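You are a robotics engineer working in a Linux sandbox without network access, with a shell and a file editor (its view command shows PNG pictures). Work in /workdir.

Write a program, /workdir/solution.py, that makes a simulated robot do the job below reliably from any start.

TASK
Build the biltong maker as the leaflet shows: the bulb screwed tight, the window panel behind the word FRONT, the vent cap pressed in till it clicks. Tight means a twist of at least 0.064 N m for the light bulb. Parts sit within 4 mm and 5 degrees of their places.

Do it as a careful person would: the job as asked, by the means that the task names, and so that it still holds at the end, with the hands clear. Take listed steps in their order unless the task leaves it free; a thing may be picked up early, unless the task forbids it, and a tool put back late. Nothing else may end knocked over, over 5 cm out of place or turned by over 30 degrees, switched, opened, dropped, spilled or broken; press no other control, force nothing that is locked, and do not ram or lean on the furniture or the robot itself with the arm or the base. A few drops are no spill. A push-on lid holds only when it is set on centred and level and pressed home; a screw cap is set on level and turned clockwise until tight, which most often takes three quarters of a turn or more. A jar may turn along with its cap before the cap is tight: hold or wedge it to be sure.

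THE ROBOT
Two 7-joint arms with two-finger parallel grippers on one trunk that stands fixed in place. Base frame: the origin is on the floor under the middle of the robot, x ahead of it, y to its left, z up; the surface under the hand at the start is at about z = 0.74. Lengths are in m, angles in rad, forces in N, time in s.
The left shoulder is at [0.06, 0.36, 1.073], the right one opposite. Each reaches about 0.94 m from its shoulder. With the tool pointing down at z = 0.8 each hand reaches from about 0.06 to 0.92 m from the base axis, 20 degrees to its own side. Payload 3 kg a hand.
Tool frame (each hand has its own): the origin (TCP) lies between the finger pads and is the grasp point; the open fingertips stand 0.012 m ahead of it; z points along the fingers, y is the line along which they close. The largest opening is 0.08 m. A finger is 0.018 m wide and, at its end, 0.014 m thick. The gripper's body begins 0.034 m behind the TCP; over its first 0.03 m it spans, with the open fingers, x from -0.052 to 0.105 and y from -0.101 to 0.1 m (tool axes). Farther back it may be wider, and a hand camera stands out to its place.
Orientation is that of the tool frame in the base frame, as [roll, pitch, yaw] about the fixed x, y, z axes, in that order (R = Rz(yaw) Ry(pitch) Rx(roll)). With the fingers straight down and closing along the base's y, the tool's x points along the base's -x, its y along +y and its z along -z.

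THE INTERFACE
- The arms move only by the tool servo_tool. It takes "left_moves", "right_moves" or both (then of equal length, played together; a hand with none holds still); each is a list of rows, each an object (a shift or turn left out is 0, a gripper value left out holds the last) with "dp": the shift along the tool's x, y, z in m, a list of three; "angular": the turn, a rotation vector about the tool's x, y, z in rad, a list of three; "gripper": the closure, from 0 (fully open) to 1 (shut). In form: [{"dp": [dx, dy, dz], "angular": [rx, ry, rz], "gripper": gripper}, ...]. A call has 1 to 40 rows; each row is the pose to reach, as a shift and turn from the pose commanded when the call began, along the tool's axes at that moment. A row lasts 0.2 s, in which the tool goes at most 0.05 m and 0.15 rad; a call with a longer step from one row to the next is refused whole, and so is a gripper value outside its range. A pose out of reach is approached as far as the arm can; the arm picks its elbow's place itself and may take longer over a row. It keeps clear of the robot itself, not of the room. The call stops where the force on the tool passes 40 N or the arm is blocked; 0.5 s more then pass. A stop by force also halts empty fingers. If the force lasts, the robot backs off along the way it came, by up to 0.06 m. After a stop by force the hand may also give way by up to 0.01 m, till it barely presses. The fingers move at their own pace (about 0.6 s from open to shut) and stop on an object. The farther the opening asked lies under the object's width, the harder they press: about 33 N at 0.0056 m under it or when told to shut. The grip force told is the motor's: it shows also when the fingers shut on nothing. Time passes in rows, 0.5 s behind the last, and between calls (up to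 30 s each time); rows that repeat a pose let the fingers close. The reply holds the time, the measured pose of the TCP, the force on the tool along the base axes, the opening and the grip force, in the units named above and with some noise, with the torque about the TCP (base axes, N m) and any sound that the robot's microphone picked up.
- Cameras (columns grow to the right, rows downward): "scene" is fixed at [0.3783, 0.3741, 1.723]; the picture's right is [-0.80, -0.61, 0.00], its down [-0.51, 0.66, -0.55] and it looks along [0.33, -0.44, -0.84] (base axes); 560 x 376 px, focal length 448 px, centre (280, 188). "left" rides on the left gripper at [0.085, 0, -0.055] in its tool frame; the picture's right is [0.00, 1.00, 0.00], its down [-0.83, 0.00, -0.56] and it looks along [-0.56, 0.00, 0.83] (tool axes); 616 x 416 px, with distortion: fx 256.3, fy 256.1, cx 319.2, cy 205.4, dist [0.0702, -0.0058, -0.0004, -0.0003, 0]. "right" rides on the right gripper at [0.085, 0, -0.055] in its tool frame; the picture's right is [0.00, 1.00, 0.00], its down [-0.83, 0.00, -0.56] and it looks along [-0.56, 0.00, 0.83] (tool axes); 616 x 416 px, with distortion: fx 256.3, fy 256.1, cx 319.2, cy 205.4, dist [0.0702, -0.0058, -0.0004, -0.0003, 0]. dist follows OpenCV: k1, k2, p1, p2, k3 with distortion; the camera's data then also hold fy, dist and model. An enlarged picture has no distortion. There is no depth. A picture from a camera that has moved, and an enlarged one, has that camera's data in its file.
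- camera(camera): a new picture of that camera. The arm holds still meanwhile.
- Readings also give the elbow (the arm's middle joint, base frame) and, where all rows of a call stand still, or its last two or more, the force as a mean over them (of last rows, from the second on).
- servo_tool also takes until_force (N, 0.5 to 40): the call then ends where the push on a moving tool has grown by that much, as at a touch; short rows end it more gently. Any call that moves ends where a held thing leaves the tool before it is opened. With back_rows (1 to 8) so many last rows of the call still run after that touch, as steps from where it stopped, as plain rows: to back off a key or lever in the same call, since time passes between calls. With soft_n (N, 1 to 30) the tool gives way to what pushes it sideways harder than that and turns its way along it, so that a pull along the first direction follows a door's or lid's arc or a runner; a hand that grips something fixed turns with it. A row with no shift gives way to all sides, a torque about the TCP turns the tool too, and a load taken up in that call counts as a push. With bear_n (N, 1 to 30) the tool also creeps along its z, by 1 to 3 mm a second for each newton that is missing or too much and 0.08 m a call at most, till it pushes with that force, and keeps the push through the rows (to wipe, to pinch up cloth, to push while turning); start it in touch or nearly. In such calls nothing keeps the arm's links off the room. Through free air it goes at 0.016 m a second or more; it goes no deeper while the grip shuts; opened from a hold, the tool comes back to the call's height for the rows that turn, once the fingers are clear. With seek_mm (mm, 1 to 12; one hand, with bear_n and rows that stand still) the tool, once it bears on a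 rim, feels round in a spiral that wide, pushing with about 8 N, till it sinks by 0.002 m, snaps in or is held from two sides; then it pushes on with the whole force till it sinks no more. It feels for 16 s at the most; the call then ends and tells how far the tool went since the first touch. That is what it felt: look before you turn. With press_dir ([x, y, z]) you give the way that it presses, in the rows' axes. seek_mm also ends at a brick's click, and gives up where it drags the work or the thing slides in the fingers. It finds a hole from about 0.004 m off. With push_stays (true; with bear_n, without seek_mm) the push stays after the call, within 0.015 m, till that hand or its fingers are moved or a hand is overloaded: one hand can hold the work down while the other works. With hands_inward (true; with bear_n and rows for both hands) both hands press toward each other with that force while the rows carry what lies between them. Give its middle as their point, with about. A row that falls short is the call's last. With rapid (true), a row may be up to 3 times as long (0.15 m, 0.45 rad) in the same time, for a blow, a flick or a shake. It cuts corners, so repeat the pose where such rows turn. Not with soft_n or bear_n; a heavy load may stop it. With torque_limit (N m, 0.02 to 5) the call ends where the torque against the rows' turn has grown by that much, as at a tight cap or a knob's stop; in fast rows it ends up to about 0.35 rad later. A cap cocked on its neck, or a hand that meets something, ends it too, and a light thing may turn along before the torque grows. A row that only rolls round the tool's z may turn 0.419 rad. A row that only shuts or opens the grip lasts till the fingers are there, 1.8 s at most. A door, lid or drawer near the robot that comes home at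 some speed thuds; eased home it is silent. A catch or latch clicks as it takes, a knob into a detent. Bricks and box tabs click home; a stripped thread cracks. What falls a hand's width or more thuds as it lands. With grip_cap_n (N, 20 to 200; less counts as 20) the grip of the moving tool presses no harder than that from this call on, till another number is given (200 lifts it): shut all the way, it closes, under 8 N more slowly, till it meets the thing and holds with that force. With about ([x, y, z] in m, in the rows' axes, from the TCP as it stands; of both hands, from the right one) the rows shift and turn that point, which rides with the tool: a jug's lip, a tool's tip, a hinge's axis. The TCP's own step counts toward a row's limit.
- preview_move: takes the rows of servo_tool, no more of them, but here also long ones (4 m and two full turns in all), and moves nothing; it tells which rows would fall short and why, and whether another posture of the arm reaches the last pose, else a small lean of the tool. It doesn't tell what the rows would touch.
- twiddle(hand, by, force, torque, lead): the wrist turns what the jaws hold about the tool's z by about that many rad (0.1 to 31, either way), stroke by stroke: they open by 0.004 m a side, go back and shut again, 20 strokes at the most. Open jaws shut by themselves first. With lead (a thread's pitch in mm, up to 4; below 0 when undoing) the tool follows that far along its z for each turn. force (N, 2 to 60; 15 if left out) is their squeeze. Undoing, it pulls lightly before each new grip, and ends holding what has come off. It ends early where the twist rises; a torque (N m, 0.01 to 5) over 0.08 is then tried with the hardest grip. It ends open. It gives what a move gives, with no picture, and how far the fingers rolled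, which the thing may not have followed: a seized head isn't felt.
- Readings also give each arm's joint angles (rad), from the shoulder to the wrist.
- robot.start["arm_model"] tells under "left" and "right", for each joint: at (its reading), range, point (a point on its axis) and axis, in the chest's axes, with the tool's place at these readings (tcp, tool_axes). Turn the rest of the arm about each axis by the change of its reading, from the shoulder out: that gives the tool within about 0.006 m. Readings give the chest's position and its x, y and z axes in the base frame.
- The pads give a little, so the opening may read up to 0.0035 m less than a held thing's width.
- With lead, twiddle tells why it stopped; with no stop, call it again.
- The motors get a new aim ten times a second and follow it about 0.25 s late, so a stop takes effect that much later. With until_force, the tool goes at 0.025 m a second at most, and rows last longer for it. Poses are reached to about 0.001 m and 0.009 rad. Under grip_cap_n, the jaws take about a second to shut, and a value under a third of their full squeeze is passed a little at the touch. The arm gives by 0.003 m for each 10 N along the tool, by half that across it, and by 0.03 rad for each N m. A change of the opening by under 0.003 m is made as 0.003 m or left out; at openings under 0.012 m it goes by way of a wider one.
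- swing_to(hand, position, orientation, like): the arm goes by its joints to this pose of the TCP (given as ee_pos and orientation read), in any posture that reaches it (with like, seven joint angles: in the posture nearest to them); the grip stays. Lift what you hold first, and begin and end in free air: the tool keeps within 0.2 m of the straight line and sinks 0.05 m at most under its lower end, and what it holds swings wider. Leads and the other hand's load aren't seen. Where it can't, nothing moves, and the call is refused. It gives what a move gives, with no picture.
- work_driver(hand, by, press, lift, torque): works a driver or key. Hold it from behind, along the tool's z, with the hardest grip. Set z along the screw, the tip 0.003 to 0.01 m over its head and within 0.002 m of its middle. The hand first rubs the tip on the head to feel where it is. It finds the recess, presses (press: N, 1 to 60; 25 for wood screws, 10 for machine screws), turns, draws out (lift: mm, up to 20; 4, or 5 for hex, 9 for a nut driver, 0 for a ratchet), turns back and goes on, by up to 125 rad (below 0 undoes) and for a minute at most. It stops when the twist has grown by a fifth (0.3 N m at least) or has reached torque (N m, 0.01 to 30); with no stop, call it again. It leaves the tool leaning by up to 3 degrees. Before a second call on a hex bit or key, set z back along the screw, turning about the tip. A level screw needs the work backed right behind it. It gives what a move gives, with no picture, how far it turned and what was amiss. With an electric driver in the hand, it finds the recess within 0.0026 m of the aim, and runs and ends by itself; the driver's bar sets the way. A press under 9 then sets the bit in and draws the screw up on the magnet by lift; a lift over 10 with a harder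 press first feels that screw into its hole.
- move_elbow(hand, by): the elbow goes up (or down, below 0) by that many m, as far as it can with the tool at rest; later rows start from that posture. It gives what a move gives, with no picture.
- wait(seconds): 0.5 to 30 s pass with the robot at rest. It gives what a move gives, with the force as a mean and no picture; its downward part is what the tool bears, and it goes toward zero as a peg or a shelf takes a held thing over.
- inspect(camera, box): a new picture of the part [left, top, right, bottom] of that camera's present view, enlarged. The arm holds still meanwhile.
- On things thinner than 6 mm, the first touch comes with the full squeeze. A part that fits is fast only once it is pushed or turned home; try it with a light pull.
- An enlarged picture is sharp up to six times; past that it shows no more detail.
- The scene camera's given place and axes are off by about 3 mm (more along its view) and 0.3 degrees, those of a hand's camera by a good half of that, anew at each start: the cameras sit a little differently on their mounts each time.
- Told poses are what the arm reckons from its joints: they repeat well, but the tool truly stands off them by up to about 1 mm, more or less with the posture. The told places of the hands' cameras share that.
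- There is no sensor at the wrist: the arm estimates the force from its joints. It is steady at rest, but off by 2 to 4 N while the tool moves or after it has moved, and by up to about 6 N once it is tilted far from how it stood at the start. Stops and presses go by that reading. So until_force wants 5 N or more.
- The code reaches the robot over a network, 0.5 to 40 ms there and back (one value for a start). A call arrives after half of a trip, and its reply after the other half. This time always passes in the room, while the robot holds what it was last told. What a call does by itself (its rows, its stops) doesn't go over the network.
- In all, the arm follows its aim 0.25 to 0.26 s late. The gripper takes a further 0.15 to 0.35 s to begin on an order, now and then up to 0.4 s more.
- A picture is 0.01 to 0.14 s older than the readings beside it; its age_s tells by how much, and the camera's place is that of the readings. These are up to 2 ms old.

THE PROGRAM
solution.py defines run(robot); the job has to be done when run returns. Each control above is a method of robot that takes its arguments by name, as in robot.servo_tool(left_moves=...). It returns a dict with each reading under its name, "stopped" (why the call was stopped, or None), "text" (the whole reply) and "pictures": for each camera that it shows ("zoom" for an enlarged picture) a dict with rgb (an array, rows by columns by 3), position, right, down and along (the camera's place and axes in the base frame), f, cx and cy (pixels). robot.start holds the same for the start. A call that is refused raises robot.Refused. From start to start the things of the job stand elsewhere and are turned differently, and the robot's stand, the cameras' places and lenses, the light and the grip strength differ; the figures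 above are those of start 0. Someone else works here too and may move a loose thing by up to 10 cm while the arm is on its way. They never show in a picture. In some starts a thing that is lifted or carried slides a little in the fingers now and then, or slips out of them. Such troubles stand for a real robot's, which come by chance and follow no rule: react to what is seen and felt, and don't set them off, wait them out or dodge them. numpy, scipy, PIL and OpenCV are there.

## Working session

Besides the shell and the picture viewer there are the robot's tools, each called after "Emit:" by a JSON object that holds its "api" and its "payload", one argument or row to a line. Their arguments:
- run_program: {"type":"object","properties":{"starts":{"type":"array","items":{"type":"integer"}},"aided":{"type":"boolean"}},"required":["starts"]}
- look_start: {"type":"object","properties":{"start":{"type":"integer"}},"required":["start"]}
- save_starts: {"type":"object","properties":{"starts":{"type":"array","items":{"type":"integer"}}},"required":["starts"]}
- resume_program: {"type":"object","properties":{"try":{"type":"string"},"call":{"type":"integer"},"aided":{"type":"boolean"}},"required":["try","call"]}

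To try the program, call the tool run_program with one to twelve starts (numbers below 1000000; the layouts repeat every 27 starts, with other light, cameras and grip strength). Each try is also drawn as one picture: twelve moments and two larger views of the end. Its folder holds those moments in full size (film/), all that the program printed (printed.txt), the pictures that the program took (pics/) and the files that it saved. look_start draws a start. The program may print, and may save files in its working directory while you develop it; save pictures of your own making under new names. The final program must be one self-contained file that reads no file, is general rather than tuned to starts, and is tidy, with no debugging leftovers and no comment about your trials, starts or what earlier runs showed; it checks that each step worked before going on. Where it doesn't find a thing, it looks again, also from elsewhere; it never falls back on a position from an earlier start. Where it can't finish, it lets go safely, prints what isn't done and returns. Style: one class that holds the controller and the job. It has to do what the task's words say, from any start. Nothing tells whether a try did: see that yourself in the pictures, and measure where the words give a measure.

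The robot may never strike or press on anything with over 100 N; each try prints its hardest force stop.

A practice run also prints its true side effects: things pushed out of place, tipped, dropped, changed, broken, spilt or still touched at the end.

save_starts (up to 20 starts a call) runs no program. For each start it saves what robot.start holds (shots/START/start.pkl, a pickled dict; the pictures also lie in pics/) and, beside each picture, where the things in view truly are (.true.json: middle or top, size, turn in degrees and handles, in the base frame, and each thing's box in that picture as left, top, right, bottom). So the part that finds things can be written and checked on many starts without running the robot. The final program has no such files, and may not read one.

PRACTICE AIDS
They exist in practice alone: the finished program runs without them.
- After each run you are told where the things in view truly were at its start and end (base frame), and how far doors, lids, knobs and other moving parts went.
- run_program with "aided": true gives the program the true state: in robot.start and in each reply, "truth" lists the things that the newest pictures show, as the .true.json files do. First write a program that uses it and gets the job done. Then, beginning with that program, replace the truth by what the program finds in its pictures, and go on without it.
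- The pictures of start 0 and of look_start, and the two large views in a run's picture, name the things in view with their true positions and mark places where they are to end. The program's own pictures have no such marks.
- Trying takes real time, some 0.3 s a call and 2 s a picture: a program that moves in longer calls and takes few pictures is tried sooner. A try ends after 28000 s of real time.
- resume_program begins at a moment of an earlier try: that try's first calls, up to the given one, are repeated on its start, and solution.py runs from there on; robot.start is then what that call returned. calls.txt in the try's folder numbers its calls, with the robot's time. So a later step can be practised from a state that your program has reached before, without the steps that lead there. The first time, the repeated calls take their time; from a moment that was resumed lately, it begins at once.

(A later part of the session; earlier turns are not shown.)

```bash
cd /workdir; cat src/00_head.py src/10_shapes.py src/15_arm.py
```

```text
"""Builds the biltong maker: bulb, drip pan, four panels, three rods, lid and vent cap.

Parts are found by matching their shapes to pictures from the hand cameras. While one hand
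holds a part over its place, the other looks at both, and the offset seen is taken out.
Lengths are in metres and angles in degrees unless a name says otherwise.
"""
from functools import partial
from itertools import groupby, product
from types import SimpleNamespace

import cv2
import numpy as np
from scipy.spatial.transform import Rotation

HANDS = ("left", "right")
OTHER = {"left": "right", "right": "left"}
SIDE = {"left": 1, "right": -1}

# The robot.
UPPER_ARM, FOREARM, WRIST_OFFSET, WRIST_TO_TCP = 0.3266, 0.3928, 0.088, 0.207
FOREARM_BEND = np.arctan2(0.0825, 0.384)
ROLL_INWARD, ROLL_OUTWARD = 209.0, 119.0
OPEN, FINGERTIP = 0.08, 0.012
DOWN = np.diag([-1.0, 1.0, -1.0, 1.0])
CAMERA = np.array([[0, -0.8285, -0.56, 0.085],
                   [1, 0, 0, 0],
                   [0, -0.56, 0.8285, -0.055],
                   [0, 0, 0, 1]])
MOUNT_ERROR = np.r_[0.0013, 0.0013, 0.0025, np.radians([0.15, 0.15, 0.15])]
VIEW_ERROR = np.r_[0.0006, 0.0006, 0.0006, np.radians([0.05, 0.05, 0.05])]
BLACK, WHITE = 8, 263  # Pixel values are raised a little, so that their ratios stay finite.

# Where the hands wait, look from and work, and the room that they keep.
PARK = {"left": (0.52, 0.33, 1.22), "right": (0.52, -0.45, 1.2)}
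STATIONS = ({"left": (0.6, 0.27), "right": (0.6, -0.4)}, {"right": (0.62, -0.1)})
MORE_STATIONS = ({"right": (0.52, -0.3), "left": (0.55, 0.08)},)
NEAREST = 0.45
WORKSPACE = ((0.42, 1.0), (-0.7, 0.5))
EASY_REACH = 0.765
BASE_PLAY = 0.041
STANDOFF, RETREAT = 0.07, 0.06
GRAZE = 0.0015
LEAST_DEPTH = 0.01
ATTEMPTS = 5

# The costs by which plans are ranked.
HANDOVER, AWKWARD, FORBIDDEN = 0.6, 1.2, 100.0

# How far a pose may be off, as a shift and a turn.
ROUGHLY = (0.005, 0.005, 0.0002, 0.02, 0.02, 2.0)
NEARLY = (0.0015, 0.0015, 0, 0, 0, 0.5)
STANDING = (0.003, 0.001, 0.0007, 1.5, 0.1, 0.2)
LEANING = (0.001, 0.0004, 0.0003, 1.2, 0.05, 0.2)
HELD = (0.0013, 0.001, 0.0013, 0.6, 0.8, 0.6)
ROLLED = (0.002, 0.001, 0.002, 7.0, 7.0, 0.5)
SLID = (0.006, 0.0015, 0.006, 1.5, 4.0, 1.5)
SET_DOWN = (0.002, 0.002, 0.003, 2.0, 2.0, 0.7)
DROPPED = (0.005, 0.005, 0.004, 3.0, 3.0, 2.5)
UPTURNED = (0.005, 0.005, 0.0005, 0.7, 0.7, 0)

# The least scores that count: of a fit to edges, of a scan for colours, and of colours after a fit.
FOUND, LIKELY, ALIKE = 0.25, 0.7, 0.55

# How far a part may be from its seat, from its grip, and from where it was last seen.
SEATED_ASIDE, SEATED_ABOVE, SEATED_BELOW = 0.008, 0.0045, 0.007
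MOST_SKEW, MOST_MOVED = 7.0, 0.2

# The kit.
PANELS = ("back", "window", "gauze")
TABLE = 0.74
BASE_TOP, GROOVE_FLOOR, UPRIGHT_TOP, PEG_TOP, SOCKET_TOP = 0.036, 0.012, 0.118, 0.128, 0.058
GROOVE_X, GROOVE_Y = 0.06775, 0.10775
PANEL_HEIGHT, PANEL_HALF, WIDE_HALF, GAUZE_HALF = 0.235, 0.0045, 0.1115, 0.062
LEDGE_OUT, NOTCH_FLOOR, TOOTH_TOP, NOTCH_PITCH = 0.0155, 0.213, 0.223, 0.035
SLOT_PITCH, SLOT_FLOOR = 0.052, 0.008
ROD_RADIUS, ROD_HALF, ROD_ON_REST = 0.006, 0.1015, 0.02
LID_RIM, LID_TOP, COLLAR_TOP, COLLAR_RADIUS = 0.009, 0.018, 0.036, 0.027
LID_INNER = np.array([0.073, 0.113])
CAP_SPIGOT, CAP_TOP, CAP_RADIUS = 0.010, 0.024, 0.026
BULB_CENTRE, BULB_RADIUS, BULB_GRIP = 0.0495, 0.0225, 0.0575
PAN_TOP = 0.018
BOX_TOP = GROOVE_FLOOR + PANEL_HEIGHT


# Geometry

def shift(x=0.0, y=0.0, z=0.0):
    pose = np.eye(4)
    pose[:3, 3] = x, y, z
    return pose


def turn(axis, degrees):
    pose = np.eye(4)
    pose[:3, :3] = Rotation.from_euler(axis, degrees, degrees=True).as_matrix()
    return pose


def about(point, motion):
    """The motion, made about the given point instead of the origin."""
    return shift(*point) @ motion @ shift(*-np.asarray(point))


def twist(vector):
    """The pose of six numbers: a shift and a rotation vector in radians."""
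    pose = shift(*vector[:3])
    pose[:3, :3] = Rotation.from_rotvec(vector[3:]).as_matrix()
    return pose


def untwist(pose):
    return np.r_[pose[:3, 3], Rotation.from_matrix(pose[:3, :3]).as_rotvec()]


def inverse(pose):
    return np.linalg.inv(pose)


def apply(pose, points):
    return np.asarray(points, float) @ pose[:3, :3].T + pose[:3, 3]


def unit(vectors):
    return vectors / np.maximum(np.linalg.norm(vectors, axis=-1, keepdims=True), 1e-12)


def dot(a, b):
    return np.sum(a * b, axis=-1)


def wrap(degrees, period=360.0):
    return (degrees + period / 2) % period - period / 2


def distance(pose, other):
    """How far two poses are apart, in millimetres and degrees together."""
    step = untwist(inverse(pose) @ other)
    return np.linalg.norm(np.r_[1000 * step[:3], np.degrees(step[3:])])


def shortfall(value, enough):
    """A cost that is nothing at enough, one at zero and forbidding below zero."""
    return np.clip(1 - value / enough, 0, None) ** 2 + FORBIDDEN * (value < 0)


def heading(pose):
    return np.degrees(np.arctan2(pose[1, 0], pose[0, 0]))


def tool(position, yaw=0.0, tilt=0.0, roll=0.0):
    """A tool pose: fingers down, then tilted toward the heading yaw, the camera trailing."""
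    return shift(*position) @ turn("z", yaw) @ turn("x", roll) @ turn("y", -tilt) @ DOWN


def sight_line(azimuth, elevation):
    """The direction in which one looks down at something from this elevation."""
    yaw, dip = np.radians(azimuth), np.radians(elevation)
    return np.stack([np.cos(yaw) * np.cos(dip), np.sin(yaw) * np.cos(dip), -np.sin(dip)], -1)


def box(x, y, z):
    """A box as its lowest and highest corner; a single number stands for a range about zero."""
    return np.array([(-a, a) if np.isscalar(a) else sorted(a) for a in (x, y, z)], float).T


def box_edges(corners):
    low, high = corners
    edges = []
    for axis in range(3):
        for pick in product((low, high), repeat=2):
            ends = np.array([low, high])
            for other, corner in zip(((axis + 1) % 3, (axis + 2) % 3), pick):
                ends[:, other] = corner[other]
            if high[axis] > low[axis] and not any(np.array_equal(ends, e) for e in edges):
                edges.append(ends)
    return edges


def box_skin(corners, step):
    """Points on the surface of a box, about step apart."""
    axes = [np.linspace(a, b, int(np.ceil((b - a) / step)) + 1) for a, b in corners.T]
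    grid = np.stack(np.meshgrid(*axes), -1).reshape(-1, 3)
    return grid[((grid == corners[0]) | (grid == corners[1])).any(1)]


def disc_boxes(radius, z):
    """Boxes that fill most of an upright cylinder."""
    return [box(radius * np.cos(a), radius * np.sin(a), z) for a in np.radians([20, 45, 70])]


def inset(corners, depth):
    """A box made smaller, as rounded edges make it look."""
    return corners + np.array([[1], [-1]]) * depth


def outline(x, y, z):
    return box_edges(box(x, y, (z, z)))


def circle(radius, z, count=24):
    angles = np.linspace(0, 2 * np.pi, count, endpoint=False)
    return np.c_[radius * np.cos(angles), radius * np.sin(angles), np.full(count, z)]


def ring(radius, z, count=24):
    """A circle as tangents, each touching it in its middle."""
    corners = circle(radius / np.cos(np.pi / count), z, count)
    return list(np.stack([corners, np.roll(corners, 1, 0)], 1))


def dots(x, y, z, step=0.025):
    """Points that cover a level rectangle or line."""
    return box_skin(box(x, y, (z, z)), step)


def border(x, y, z, step=0.025):
    return np.unique(np.vstack([box_skin(edge, step) for edge in outline(x, y, z)]), axis=0)


def pieces(edges, longest=0.022):
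    """The edges, cut into short pieces."""
    cut = []
    for start, end in edges:
        stops = np.linspace(start, end, int(np.ceil(np.linalg.norm(end - start) / longest)) + 1)
        cut += zip(stops[:-1], stops[1:])
    return np.array(cut).reshape(-1, 2, 3)


# Shapes

def shape(boxes, edges=(), marks=(), cones=(), balls=(), core=None, period=180):
    """What is known of a kind of thing, about the middle of its foot.

    boxes fill it; edges, cones (two ends and their radii) and balls give the lines that a picture
    of it shows; marks are sets of points with the colour that they show from above, and core is
    one that shows its colour to all sides; period is the turn about the vertical after which it
    looks the same.
    """
    skin = np.vstack([box_skin(corners, 0.03) for corners in boxes])
    return SimpleNamespace(boxes=np.array(boxes), skin=skin, pieces=pieces(edges), marks=marks,
                           cones=cones, balls=balls, core=core, period=period)


def base_shape():
    gap = GROOVE_FLOOR, BASE_TOP
    boxes = [box(0.085, 0.125, (0, GROOVE_FLOOR)), box(0.0625, 0.1025, gap),
             *disc_boxes(0.016, (BASE_TOP, SOCKET_TOP))]
    edges = (box_edges(box(0.0848, 0.1248, (0.0008, BASE_TOP))) + ring(0.0157, SOCKET_TOP, 12)
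             + outline(0.0726, 0.1127, BASE_TOP) + outline(0.0624, 0.1023, BASE_TOP))
    for side in (1, -1):
        across = (side * 0.0603, side * 0.0721)
        boxes += [box(0.059, across, (BASE_TOP, UPRIGHT_TOP)),
                  box((side * 0.073, side * 0.085), 0.125, gap),
                  box(0.073, (side * 0.113, side * 0.125), gap)]
        boxes += [box((end * 0.051, end * 0.059), across, (UPRIGHT_TOP, PEG_TOP))
                  for end in (1, -1)]
        edges += box_edges(box(0.0588, (side * 0.0602, side * 0.0718), (0.0367, 0.117)))
    marks = [("wood", border(0.079, 0.119, BASE_TOP)), ("dark", border(GROOVE_X, GROOVE_Y, 0.034)),
             ("white", circle(0.012, SOCKET_TOP, 8)), ("wood", circle(0.035, BASE_TOP, 8)),
             ("table", border(0.1, 0.14, 0))]
    return shape(boxes, edges, marks)


def wide_shape():
    body = box(WIDE_HALF, PANEL_HALF, (0, PANEL_HEIGHT))
    return shape([body], box_edges(inset(body, 0.0002)))


def gauze_shape():
    body = box(GAUZE_HALF, PANEL_HALF, (0, PANEL_HEIGHT))
    ledge = box(0.052, (PANEL_HALF, LEDGE_OUT), (0.203, NOTCH_FLOOR))
    teeth = [box((side * near, side * far), (PANEL_HALF, LEDGE_OUT), (NOTCH_FLOOR, TOOTH_TOP))
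             for side in (1, -1) for near, far in ((0.007, 0.028), (0.042, 0.052))]
    edges = box_edges(inset(body, (0.0002, 0.0002, 0.0006)))
    edges += [e for e in box_edges(ledge) if e[0, 2] < NOTCH_FLOOR]
    edges += [e for tooth in teeth for e in box_edges(tooth) if e[1, 2] > NOTCH_FLOOR]
    return shape([body, ledge, *teeth], edges, period=360)


def holder_shape():
    slots = SLOT_PITCH * (np.arange(4) - 1.5)
    ribs = np.r_[-0.1, np.c_[slots - 0.00525, slots + 0.00525].ravel(), 0.1].reshape(-1, 2)
    boxes = [box(0.113, rib, (0, BASE_TOP)) for rib in ribs]
    boxes += [box((end * 0.113, end * 0.123), 0.1, (0, BASE_TOP)) for end in (1, -1)]
    edges = box_edges(box(0.123, 0.1, (0, BASE_TOP)))
    for slot in slots:
        edges += outline(0.113, (slot - 0.00525, slot + 0.00525), BASE_TOP)
    tops = np.vstack([dots(0.05, (slot, slot), SLOT_FLOOR + PANEL_HEIGHT) for slot in slots])
    marks = [("solid", border(0.113, 0.09, BASE_TOP)), ("solid", tops),
             ("table", border(0.138, 0.115, 0))]
    return shape(boxes, edges, marks)


def lid_shape():
    body = box(0.085, 0.125, (0, LID_TOP))
    edges = box_edges(inset(body, 0.0002))
    edges += ring(0.0261, COLLAR_TOP, 16) + ring(0.0227, COLLAR_TOP, 16)
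    marks = [("wood", border(0.075, 0.115, LID_TOP)), ("wood", border(0.045, 0.06, LID_TOP)),
             ("plain", circle(0.025, COLLAR_TOP, 12)), ("table", border(0.097, 0.137, 0))]
    return shape([body, *disc_boxes(COLLAR_RADIUS, (LID_TOP, COLLAR_TOP))], edges, marks)


def pan_shape():
    edges = [edge * np.where(edge[0] != edge[1], 0.88, 1)
             for edge in outline(0.0495, 0.0995, PAN_TOP) + outline(0.0493, 0.0993, 0.001)]
    marks = [("plain", dots(0.03, 0.08, 0.01)), ("plain", border(0.043, 0.092, PAN_TOP)),
             ("table", border(0.06, 0.11, 0.01))]
    return shape([box(0.05, 0.1, (0, PAN_TOP))], edges, marks)


def bulb_shape():
    boxes = [*disc_boxes(0.016, (0.034, 0.065)), box(0.005, 0.005, (0, 0.034))]
    marks = [("white", circle(0.008, BULB_CENTRE, 4)), ("white", circle(0.017, BULB_CENTRE, 8)),
             ("tinted", circle(0.032, BULB_CENTRE, 12))]
    heights = 0.004, 0.009, 0.0135, 0.018, 0.022, 0.026, 0.03, 0.034, 0.038
    radii = 0.0068, 0.0068, 0.0068, 0.0075, 0.009, 0.0108, 0.0133, 0.0163, 0.0193
    cones = [((0, 0, heights[i]), (0, 0, heights[i + 1]), radii[i:i + 2]) for i in range(8)]
    balls = [((0, 0, BULB_CENTRE), BULB_RADIUS)]
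    return shape(boxes, marks=marks, cones=cones, balls=balls, period=0)


def cap_shape():
    boxes = [*disc_boxes(CAP_RADIUS, (CAP_SPIGOT, CAP_TOP)), *disc_boxes(0.021, (0, CAP_SPIGOT))]
    edges = ring(CAP_RADIUS - 0.0005, CAP_TOP - 0.0005, 20) + ring(CAP_RADIUS, CAP_SPIGOT, 20)
    marks = [("grey", circle(0.01, CAP_TOP, 4)), ("grey", circle(0.021, CAP_TOP, 10)),
             ("tinted", circle(0.035, CAP_SPIGOT, 12))]
    return shape(boxes, edges, marks, period=0,
                 cones=[((0, 0, CAP_SPIGOT), (0, 0, CAP_TOP - 0.002), (CAP_RADIUS,) * 2)])


def rod_shape():
    """Unlike the other shapes, a rod is given about its centre."""
    ends = [edge[:, [0, 2, 1]]
            for side in (1, -1) for edge in ring(0.0056, side * (ROD_HALF - 0.0004), 10)]
    beside = np.array(list(product((-0.014, 0.014), (-0.094, -0.086, 0.086, 0.094), [0])))
    tips = np.array([(0, y, 0) for y in (-0.096, -0.086, 0.086, 0.096)])
    marks = [("wood", dots((0, 0), 0.08, 0, 0.015)), ("wood", tips), ("table", beside),
             ("table", np.array([(0, 0.11, 0), (0, -0.11, 0)]))]
    return shape([box(0.0045, ROD_HALF, 0.0045)], ends, marks, core=marks[0],
                 cones=[((0, -ROD_HALF, 0), (0, ROD_HALF, 0), (ROD_RADIUS,) * 2)])


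def rest_shape():
    boxes, edges = [box(0.04, 0.064, (0, 0.003))], []
    for side in (1, -1):
        across = (side * 0.064, side * 0.076)
        rail = box(0.048, across, (0, 0.014))
        teeth = [box((x - 0.0025, x + 0.0025), across, (0.014, 0.02))
                 for x in map(sum, product((-NOTCH_PITCH, 0, NOTCH_PITCH), (-0.0105, 0.0105)))]
        boxes += [rail, *teeth]
        edges += box_edges(rail)
        edges += [e for tooth in teeth for e in box_edges(tooth) if e[0, 2] > 0.019]
    beside = np.array(list(product((-0.047, 0.047), np.linspace(-0.05, 0.05, 5), [0])))
    beyond = np.array(list(product((-0.0175, 0.0175), (-0.095, -0.085, 0.085, 0.095), [0])))
    tips = np.array(list(product((-0.045, 0.045), (-0.07, 0.07), [0.017])))
    marks = [("wood", dots(0.034, 0.068, 0.006, 0.017)), ("wood", tips),
             ("table", beside), ("table", beyond)]
    return shape(boxes, edges, marks)


def hand_boxes(width):
    """The hand in its tool frame, opened this wide: five boxes of its body, then the fingers."""
    boxes = [box(0.018, 0.102, (-0.105, -0.034)),
             box((-0.052, -0.03), 0.016, (-0.081, -0.045)),
             box((0.076, 0.108), 0.013, (-0.082, -0.05)),
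             box((0.03, 0.076), 0.005, (-0.098, -0.068)),
             box(0.04, 0.04, (-0.2, -0.105))]
    for side in (1, -1):
        inner = side * width / 2
        boxes += [box(0.009, (inner, inner + side * 0.014), (-0.006, 0.012)),
                  box(0.009, (inner + side * 0.006, inner + side * 0.017), (-0.011, -0.006)),
                  box(0.0095, (inner + side * 0.01, inner + side * 0.02), (-0.016, -0.011)),
                  box(0.0105, (inner + side * 0.014, inner + side * 0.025), (-0.034, -0.016))]
    return np.array(boxes)


SHAPES = {
    "base": base_shape(), "holder": holder_shape(), "lid": lid_shape(), "pan": pan_shape(),
    "bulb": bulb_shape(), "cap": cap_shape(), "rod": rod_shape(), "rest": rest_shape(),
    "back": wide_shape(), "window": wide_shape(), "gauze": gauze_shape(),
}
CAP_FLIP = about((0, 0, CAP_TOP / 2), turn("x", 180))


def skin_of(*items):
    return np.vstack([apply(item.pose, item.shape.skin) for item in items])


def thing(kind, pose):
    """A thing on the table.

    While it is held, pivot is the tool's pose in the thing's frame, grip is what that was planned
    to be, and home is where it was taken from. seats are the poses in the base's frame in which it
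    may end, and seat is the one that it has once it is built in.
    """
    return SimpleNamespace(kind=kind, shape=SHAPES[kind], pose=pose, pivot=np.eye(4), quality=0.0,
                           grip=None, home=pose, seats=[], seat=None)


# Ways and arms

def tool_angles(hand, pose):
    """A tool pose as position, yaw, roll and tilt, the yaw wound as this hand's wrist allows."""
    yaw, roll, pitch = Rotation.from_matrix((pose @ DOWN)[:3, :3]).as_euler("ZXY", degrees=True)
    middle = -60 * SIDE[hand]
    return np.r_[pose[:3, 3], middle + wrap(yaw - middle), roll, -pitch]


def tool_poses(values):
    """The tool poses for rows of tool angles."""
    poses, angles = np.tile(np.eye(4), (len(values), 1, 1)), values[:, 3:] * (1, 1, -1)
    poses[:, :3, :3] = Rotation.from_euler("ZXY", angles, degrees=True).as_matrix()
    poses[:, :3, 3] = values[:, :3]
    return poses @ DOWN


def leg_length(start, end):
    """The length of a leg between two sets of tool angles, a turn of 2 degrees counting as 1 cm."""
    return max(np.linalg.norm(end[:3] - start[:3]), np.abs(end[3:] - start[3:]).sum() / 200)


def way_length(way):
    """The length of a way, each stop counting as 4 cm."""
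    return sum(map(leg_length, way, way[1:])) + 0.04 * len(way)


def path_through(stops, step, ease=False):
    """Tool poses along straight legs, a step apart at most; with ease, closer near the stops."""
    values = []
    for start, end in zip(stops[:-1], stops[1:]):
        steps = leg_length(start, end) / step
        share = np.linspace(0, 1, int(np.ceil(steps)) + 1)[1:]
        if ease:
            speed = np.minimum(1, np.arange(1, np.ceil(steps) + 3) / 3)
            speed = np.minimum(speed, speed[::-1])
            share = np.cumsum(speed) / speed.sum()
        values += list(start + share[:, None] * (end - start))
    return tool_poses(np.array(values or stops[-1:]))


def ways_between(start, end):
    """Plain ways from start to end, over the top or round the front, the shortest first."""
    ways = [[start, end]]
    for height, inward in product(np.arange(0.85, 1.33, 0.04), (1.2, 0.7, 0.62, 0.54, 0.47)):
        rise = [np.r_[stop[:2], max(stop[2], height), stop[3:]] for stop in (start, end)]
        near = [np.r_[min(stop[0], inward), stop[1:]] for stop in rise]
        ways += [[start, near[0], end], [start, near[1], end], [start, *near, end],
                 [start, rise[0], *near, rise[1], end],
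                 [start, rise[0], np.r_[near[0][:3], end[3:]], rise[1], end],
                 [start, rise[0], np.r_[near[1][:3], start[3:]], rise[1], end]]
    distinct = {}
    for way in ways:
        way = [way[0], *(b for a, b in zip(way, way[1:]) if leg_length(a, b) > 1e-6)]
        distinct[np.round(way, 3).tobytes()] = way
    return sorted(distinct.values(), key=way_length)


def bent(way, random):
    """A way whose stops have swerved a little; a way with few stops may get one more."""
    way = list(way)
    if len(way) < 3 or (len(way) < 5 and random.random() < 0.5):
        leg = random.integers(1, len(way))
        way.insert(leg, way[leg - 1] + random.random() * (way[leg] - way[leg - 1]))
    swerves = random.normal(size=(len(way) - 2, 6)) * (0.05, 0.07, 0.06, 20, 8, 10)
    return [way[0], *(way[1:-1] + swerves * random.random()), way[-1]]


def angle_between(a, b):
    return np.degrees(np.arccos(np.clip(dot(a, b), -1, 1)))


def frames(origins, x_axes, z_axes):
    poses = np.tile(np.eye(4), (len(origins), 1, 1))
    x_axes = unit(x_axes - dot(x_axes, z_axes)[:, None] * z_axes)
    poses[:, :3] = np.stack([x_axes, np.cross(z_axes, x_axes), z_axes, origins], -1)
    return poses


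def arm_links(hand, shoulder, poses):
    """For each tool pose, with the elbow up: the arm's reach to spare, and where its links are.

    The room left in the wrist joints counts as reach too, at two millimetres a degree.
    """
    pointing = poses[:, :3, 2]
    knuckle = poses[:, :3, 3] - WRIST_TO_TCP * pointing
    wrist, forearm = knuckle, unit(knuckle - shoulder - (0, 0, UPPER_ARM))
    for _ in range(4):
        outward = knuckle - wrist + FOREARM * forearm
        outward = unit(outward - dot(outward, pointing)[:, None] * pointing)
        wrist = knuckle - WRIST_OFFSET * outward
        span = np.linalg.norm(wrist - shoulder, axis=1)
        along = unit(wrist - shoulder)
        up = unit((0, 0, 1) - along[:, 2:] * along)
        cosine = (UPPER_ARM ** 2 + span ** 2 - FOREARM ** 2) / (2 * UPPER_ARM * span)
        lift = np.arccos(np.clip(cosine, -1, 1))
        elbow = shoulder + UPPER_ARM * (np.cos(lift)[:, None] * along + np.sin(lift)[:, None] * up)
        slope = -FOREARM_BEND - np.arcsin(UPPER_ARM * np.sin(lift) / FOREARM)
        forearm = np.cos(slope)[:, None] * along + np.sin(slope)[:, None] * up
    bend = np.degrees(np.arctan2(dot(forearm, outward), dot(forearm, pointing)))
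    swivel = angle_between(np.cross(outward, pointing), np.cross(up, along))
    roll = np.degrees(np.arctan2(dot(outward, poses[:, :3, 1]), -dot(outward, poses[:, :3, 0])))
    roll = wrap(roll * SIDE[hand] - (ROLL_INWARD - ROLL_OUTWARD) / 2)
    room = np.minimum.reduce([bend + 9, 170 - bend, 110 - swivel,
                              (ROLL_INWARD + ROLL_OUTWARD) / 2 - 8 - np.abs(roll)])
    spare = np.minimum.reduce([UPPER_ARM + FOREARM - span, span - 0.28, room / 500])
    return spare, link_boxes(hand, elbow, wrist, knuckle, up, pointing)


def link_boxes(hand, elbow, wrist, knuckle, up, pointing):
    """The wrist and the forearm, each as its poses and its boxes; both bulge to the inner side."""
    bulge = np.array([-0.06, 0.125]) * SIDE[hand]
    wrist_boxes = [box((-0.1, 0.05), 0.06, (-0.085, 0.055)), box((-0.145, -0.035), bulge, 0.055)]
    arm_boxes = [box(0.06, bulge, (-FOREARM, 0)),
                 box(0.06, 0.115, (-FOREARM - 0.06, 0.07 - FOREARM))]
    return [(frames(knuckle, knuckle - wrist, pointing), np.array(wrist_boxes)),
            (frames(wrist, up, unit(wrist - elbow)), np.array(arm_boxes))]


def linkage(model, angles):
    """At these joint angles: the tool's pose, a point on each joint's axis, and those axes."""
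    pose, points, axes = model["chest"], [], []
    for point, axis, angle in zip(model["point"], model["axis"], angles - model["at"]):
        points.append(apply(pose, point))
        axes.append(pose[:3, :3] @ axis)
        pose = pose @ about(point, twist(np.r_[0, 0, 0, np.multiply(axis, angle)]))
    tip = shift(*model["tcp"])
    tip[:3, :3] = np.transpose(model["tool_axes"])
    return pose @ tip, np.array(points), np.array(axes)


def swivel_of(model, angles):
    """By how many degrees the elbow's axis is off level."""
    return np.degrees(np.arcsin(linkage(model, angles)[2][3, 2]))


def joint_rates(pose, points, axes):
    return np.vstack([np.cross(axes, pose[:3, 3] - points).T, axes.T])


def joints_for(model, angles, goal):
    """The joint angles for a nearby tool pose: the arm turns its joints as little as may be."""
    for _ in range(8):
        pose, points, axes = linkage(model, angles)
        rates = joint_rates(pose, points, axes)
        miss = np.r_[goal[:3, 3] - pose[:3, 3], untwist(goal @ inverse(pose))[3:]]
        if np.abs(miss).max() < 0.001:
            break
        for _ in range(2):
            step = rates.T @ np.linalg.solve(rates @ rates.T + 1e-4 * np.eye(6), miss)
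            allowed = np.clip(angles + step, *np.transpose(model["range"]))
            rates[:, allowed != angles + step] = 0
        angles = allowed
    return angles


def joints_round(model, angles, third):
    """Postures, a small step apart, that swing the elbow round till the third joint has this angle.

    The tool stays where it is. With that joint at zero, the elbow is on top.
    """
    goal, postures = linkage(model, angles)[0], [angles]
    low, high = np.transpose(model["range"])
    way = np.sign(third - angles[2])
    while len(postures) < 80 and way * (third - angles[2]) > 0.02:
        idle = np.linalg.svd(joint_rates(*linkage(model, angles)))[2][-1]
        step = 0.05 * way * idle * np.sign(idle[2])
        room = np.where(step > 0, high - angles, angles - low)
        if abs(idle[2]) < 0.1 or (room < 3 * np.abs(step)).any():
            break
        angles = joints_for(model, angles + step, goal)
        postures.append(angles)
    return postures


def joints_along(model, angles, poses):
    """The joint angles as the tool moves on from the first pose, and by how much it falls short."""
    postures, miss = [angles], 0
    for goal in poses[1:] @ inverse(poses[0]) @ linkage(model, angles)[0]:
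        postures.append(joints_for(model, postures[-1], goal))
        error = untwist(inverse(goal) @ linkage(model, postures[-1])[0])
        miss = max(miss, np.linalg.norm(error * (1, 1, 1, 0.2, 0.2, 0.2)))
    return postures, miss


def links_at(hand, model, postures):
    """Where the wrist and the forearm are in each of the postures."""
    places = []
    for angles in postures:
        pose, points, axes = linkage(model, angles)
        knuckle, up = apply(pose, (0, 0, -WRIST_TO_TCP)), np.cross(points[5] - points[3], axes[3])
        places.append((points[3], points[5], knuckle, up, pose[:3, 2]))
    return link_boxes(hand, *np.swapaxes(places, 0, 1))


def separation(poses, boxes, item):
    """How far boxes, carried by each of the poses, keep from a thing; negative for an overlap."""
    relative = inverse(item.pose) @ poses
    own = relative[:, :3, :3].transpose(0, 2, 1)
    fixed = np.broadcast_to(np.eye(3), own.shape)
    crossed = np.cross(own[:, :, None], fixed[:, None]).reshape(-1, 9, 3)
    crossed[np.linalg.norm(crossed, axis=-1) < 1e-4] = (0, 0, 1)
    axes = np.concatenate([fixed, own, unit(crossed)], 1).transpose(0, 2, 1)
    turned = own @ axes
    theirs = item.shape.boxes
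    apart = ((boxes.mean(1) @ turned + relative[:, None, :3, 3] @ axes)[:, :, None]
             - (theirs.mean(1) @ axes)[:, None])
    sizes = ((np.ptp(boxes, axis=1) @ np.abs(turned))[:, :, None]
             + (np.ptp(theirs, axis=1) @ np.abs(axes))[:, None]) / 2
    return (np.abs(apart) - sizes).max(-1).min((1, 2))


def clearance(poses, boxes, things):
    """How far boxes, carried by each of the poses, keep from all the things, up to 5 cm."""
    gaps = np.full(len(poses), 0.05)
    corners = boxes.reshape(-1, 3)
    middles = poses[:, :3] @ np.r_[(corners.min(0) + corners.max(0)) / 2, 1]
    for item in things:
        local, theirs = apply(inverse(item.pose), middles), item.shape.boxes.reshape(-1, 3)
        away = np.linalg.norm(local - np.clip(local, theirs.min(0), theirs.max(0)), axis=1)
        near = np.flatnonzero(away < np.linalg.norm(np.ptp(corners, axis=0)) / 2 + gaps)
        for first in range(0, len(near), 300):
            some = near[first:first + 300]
            gaps[some] = np.minimum(gaps[some], separation(poses[some], boxes, item))
    return gaps


def obstacle(pose, *boxes):
    return SimpleNamespace(kind="obstacle", pose=pose, shape=SimpleNamespace(boxes=np.array(boxes)))
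```

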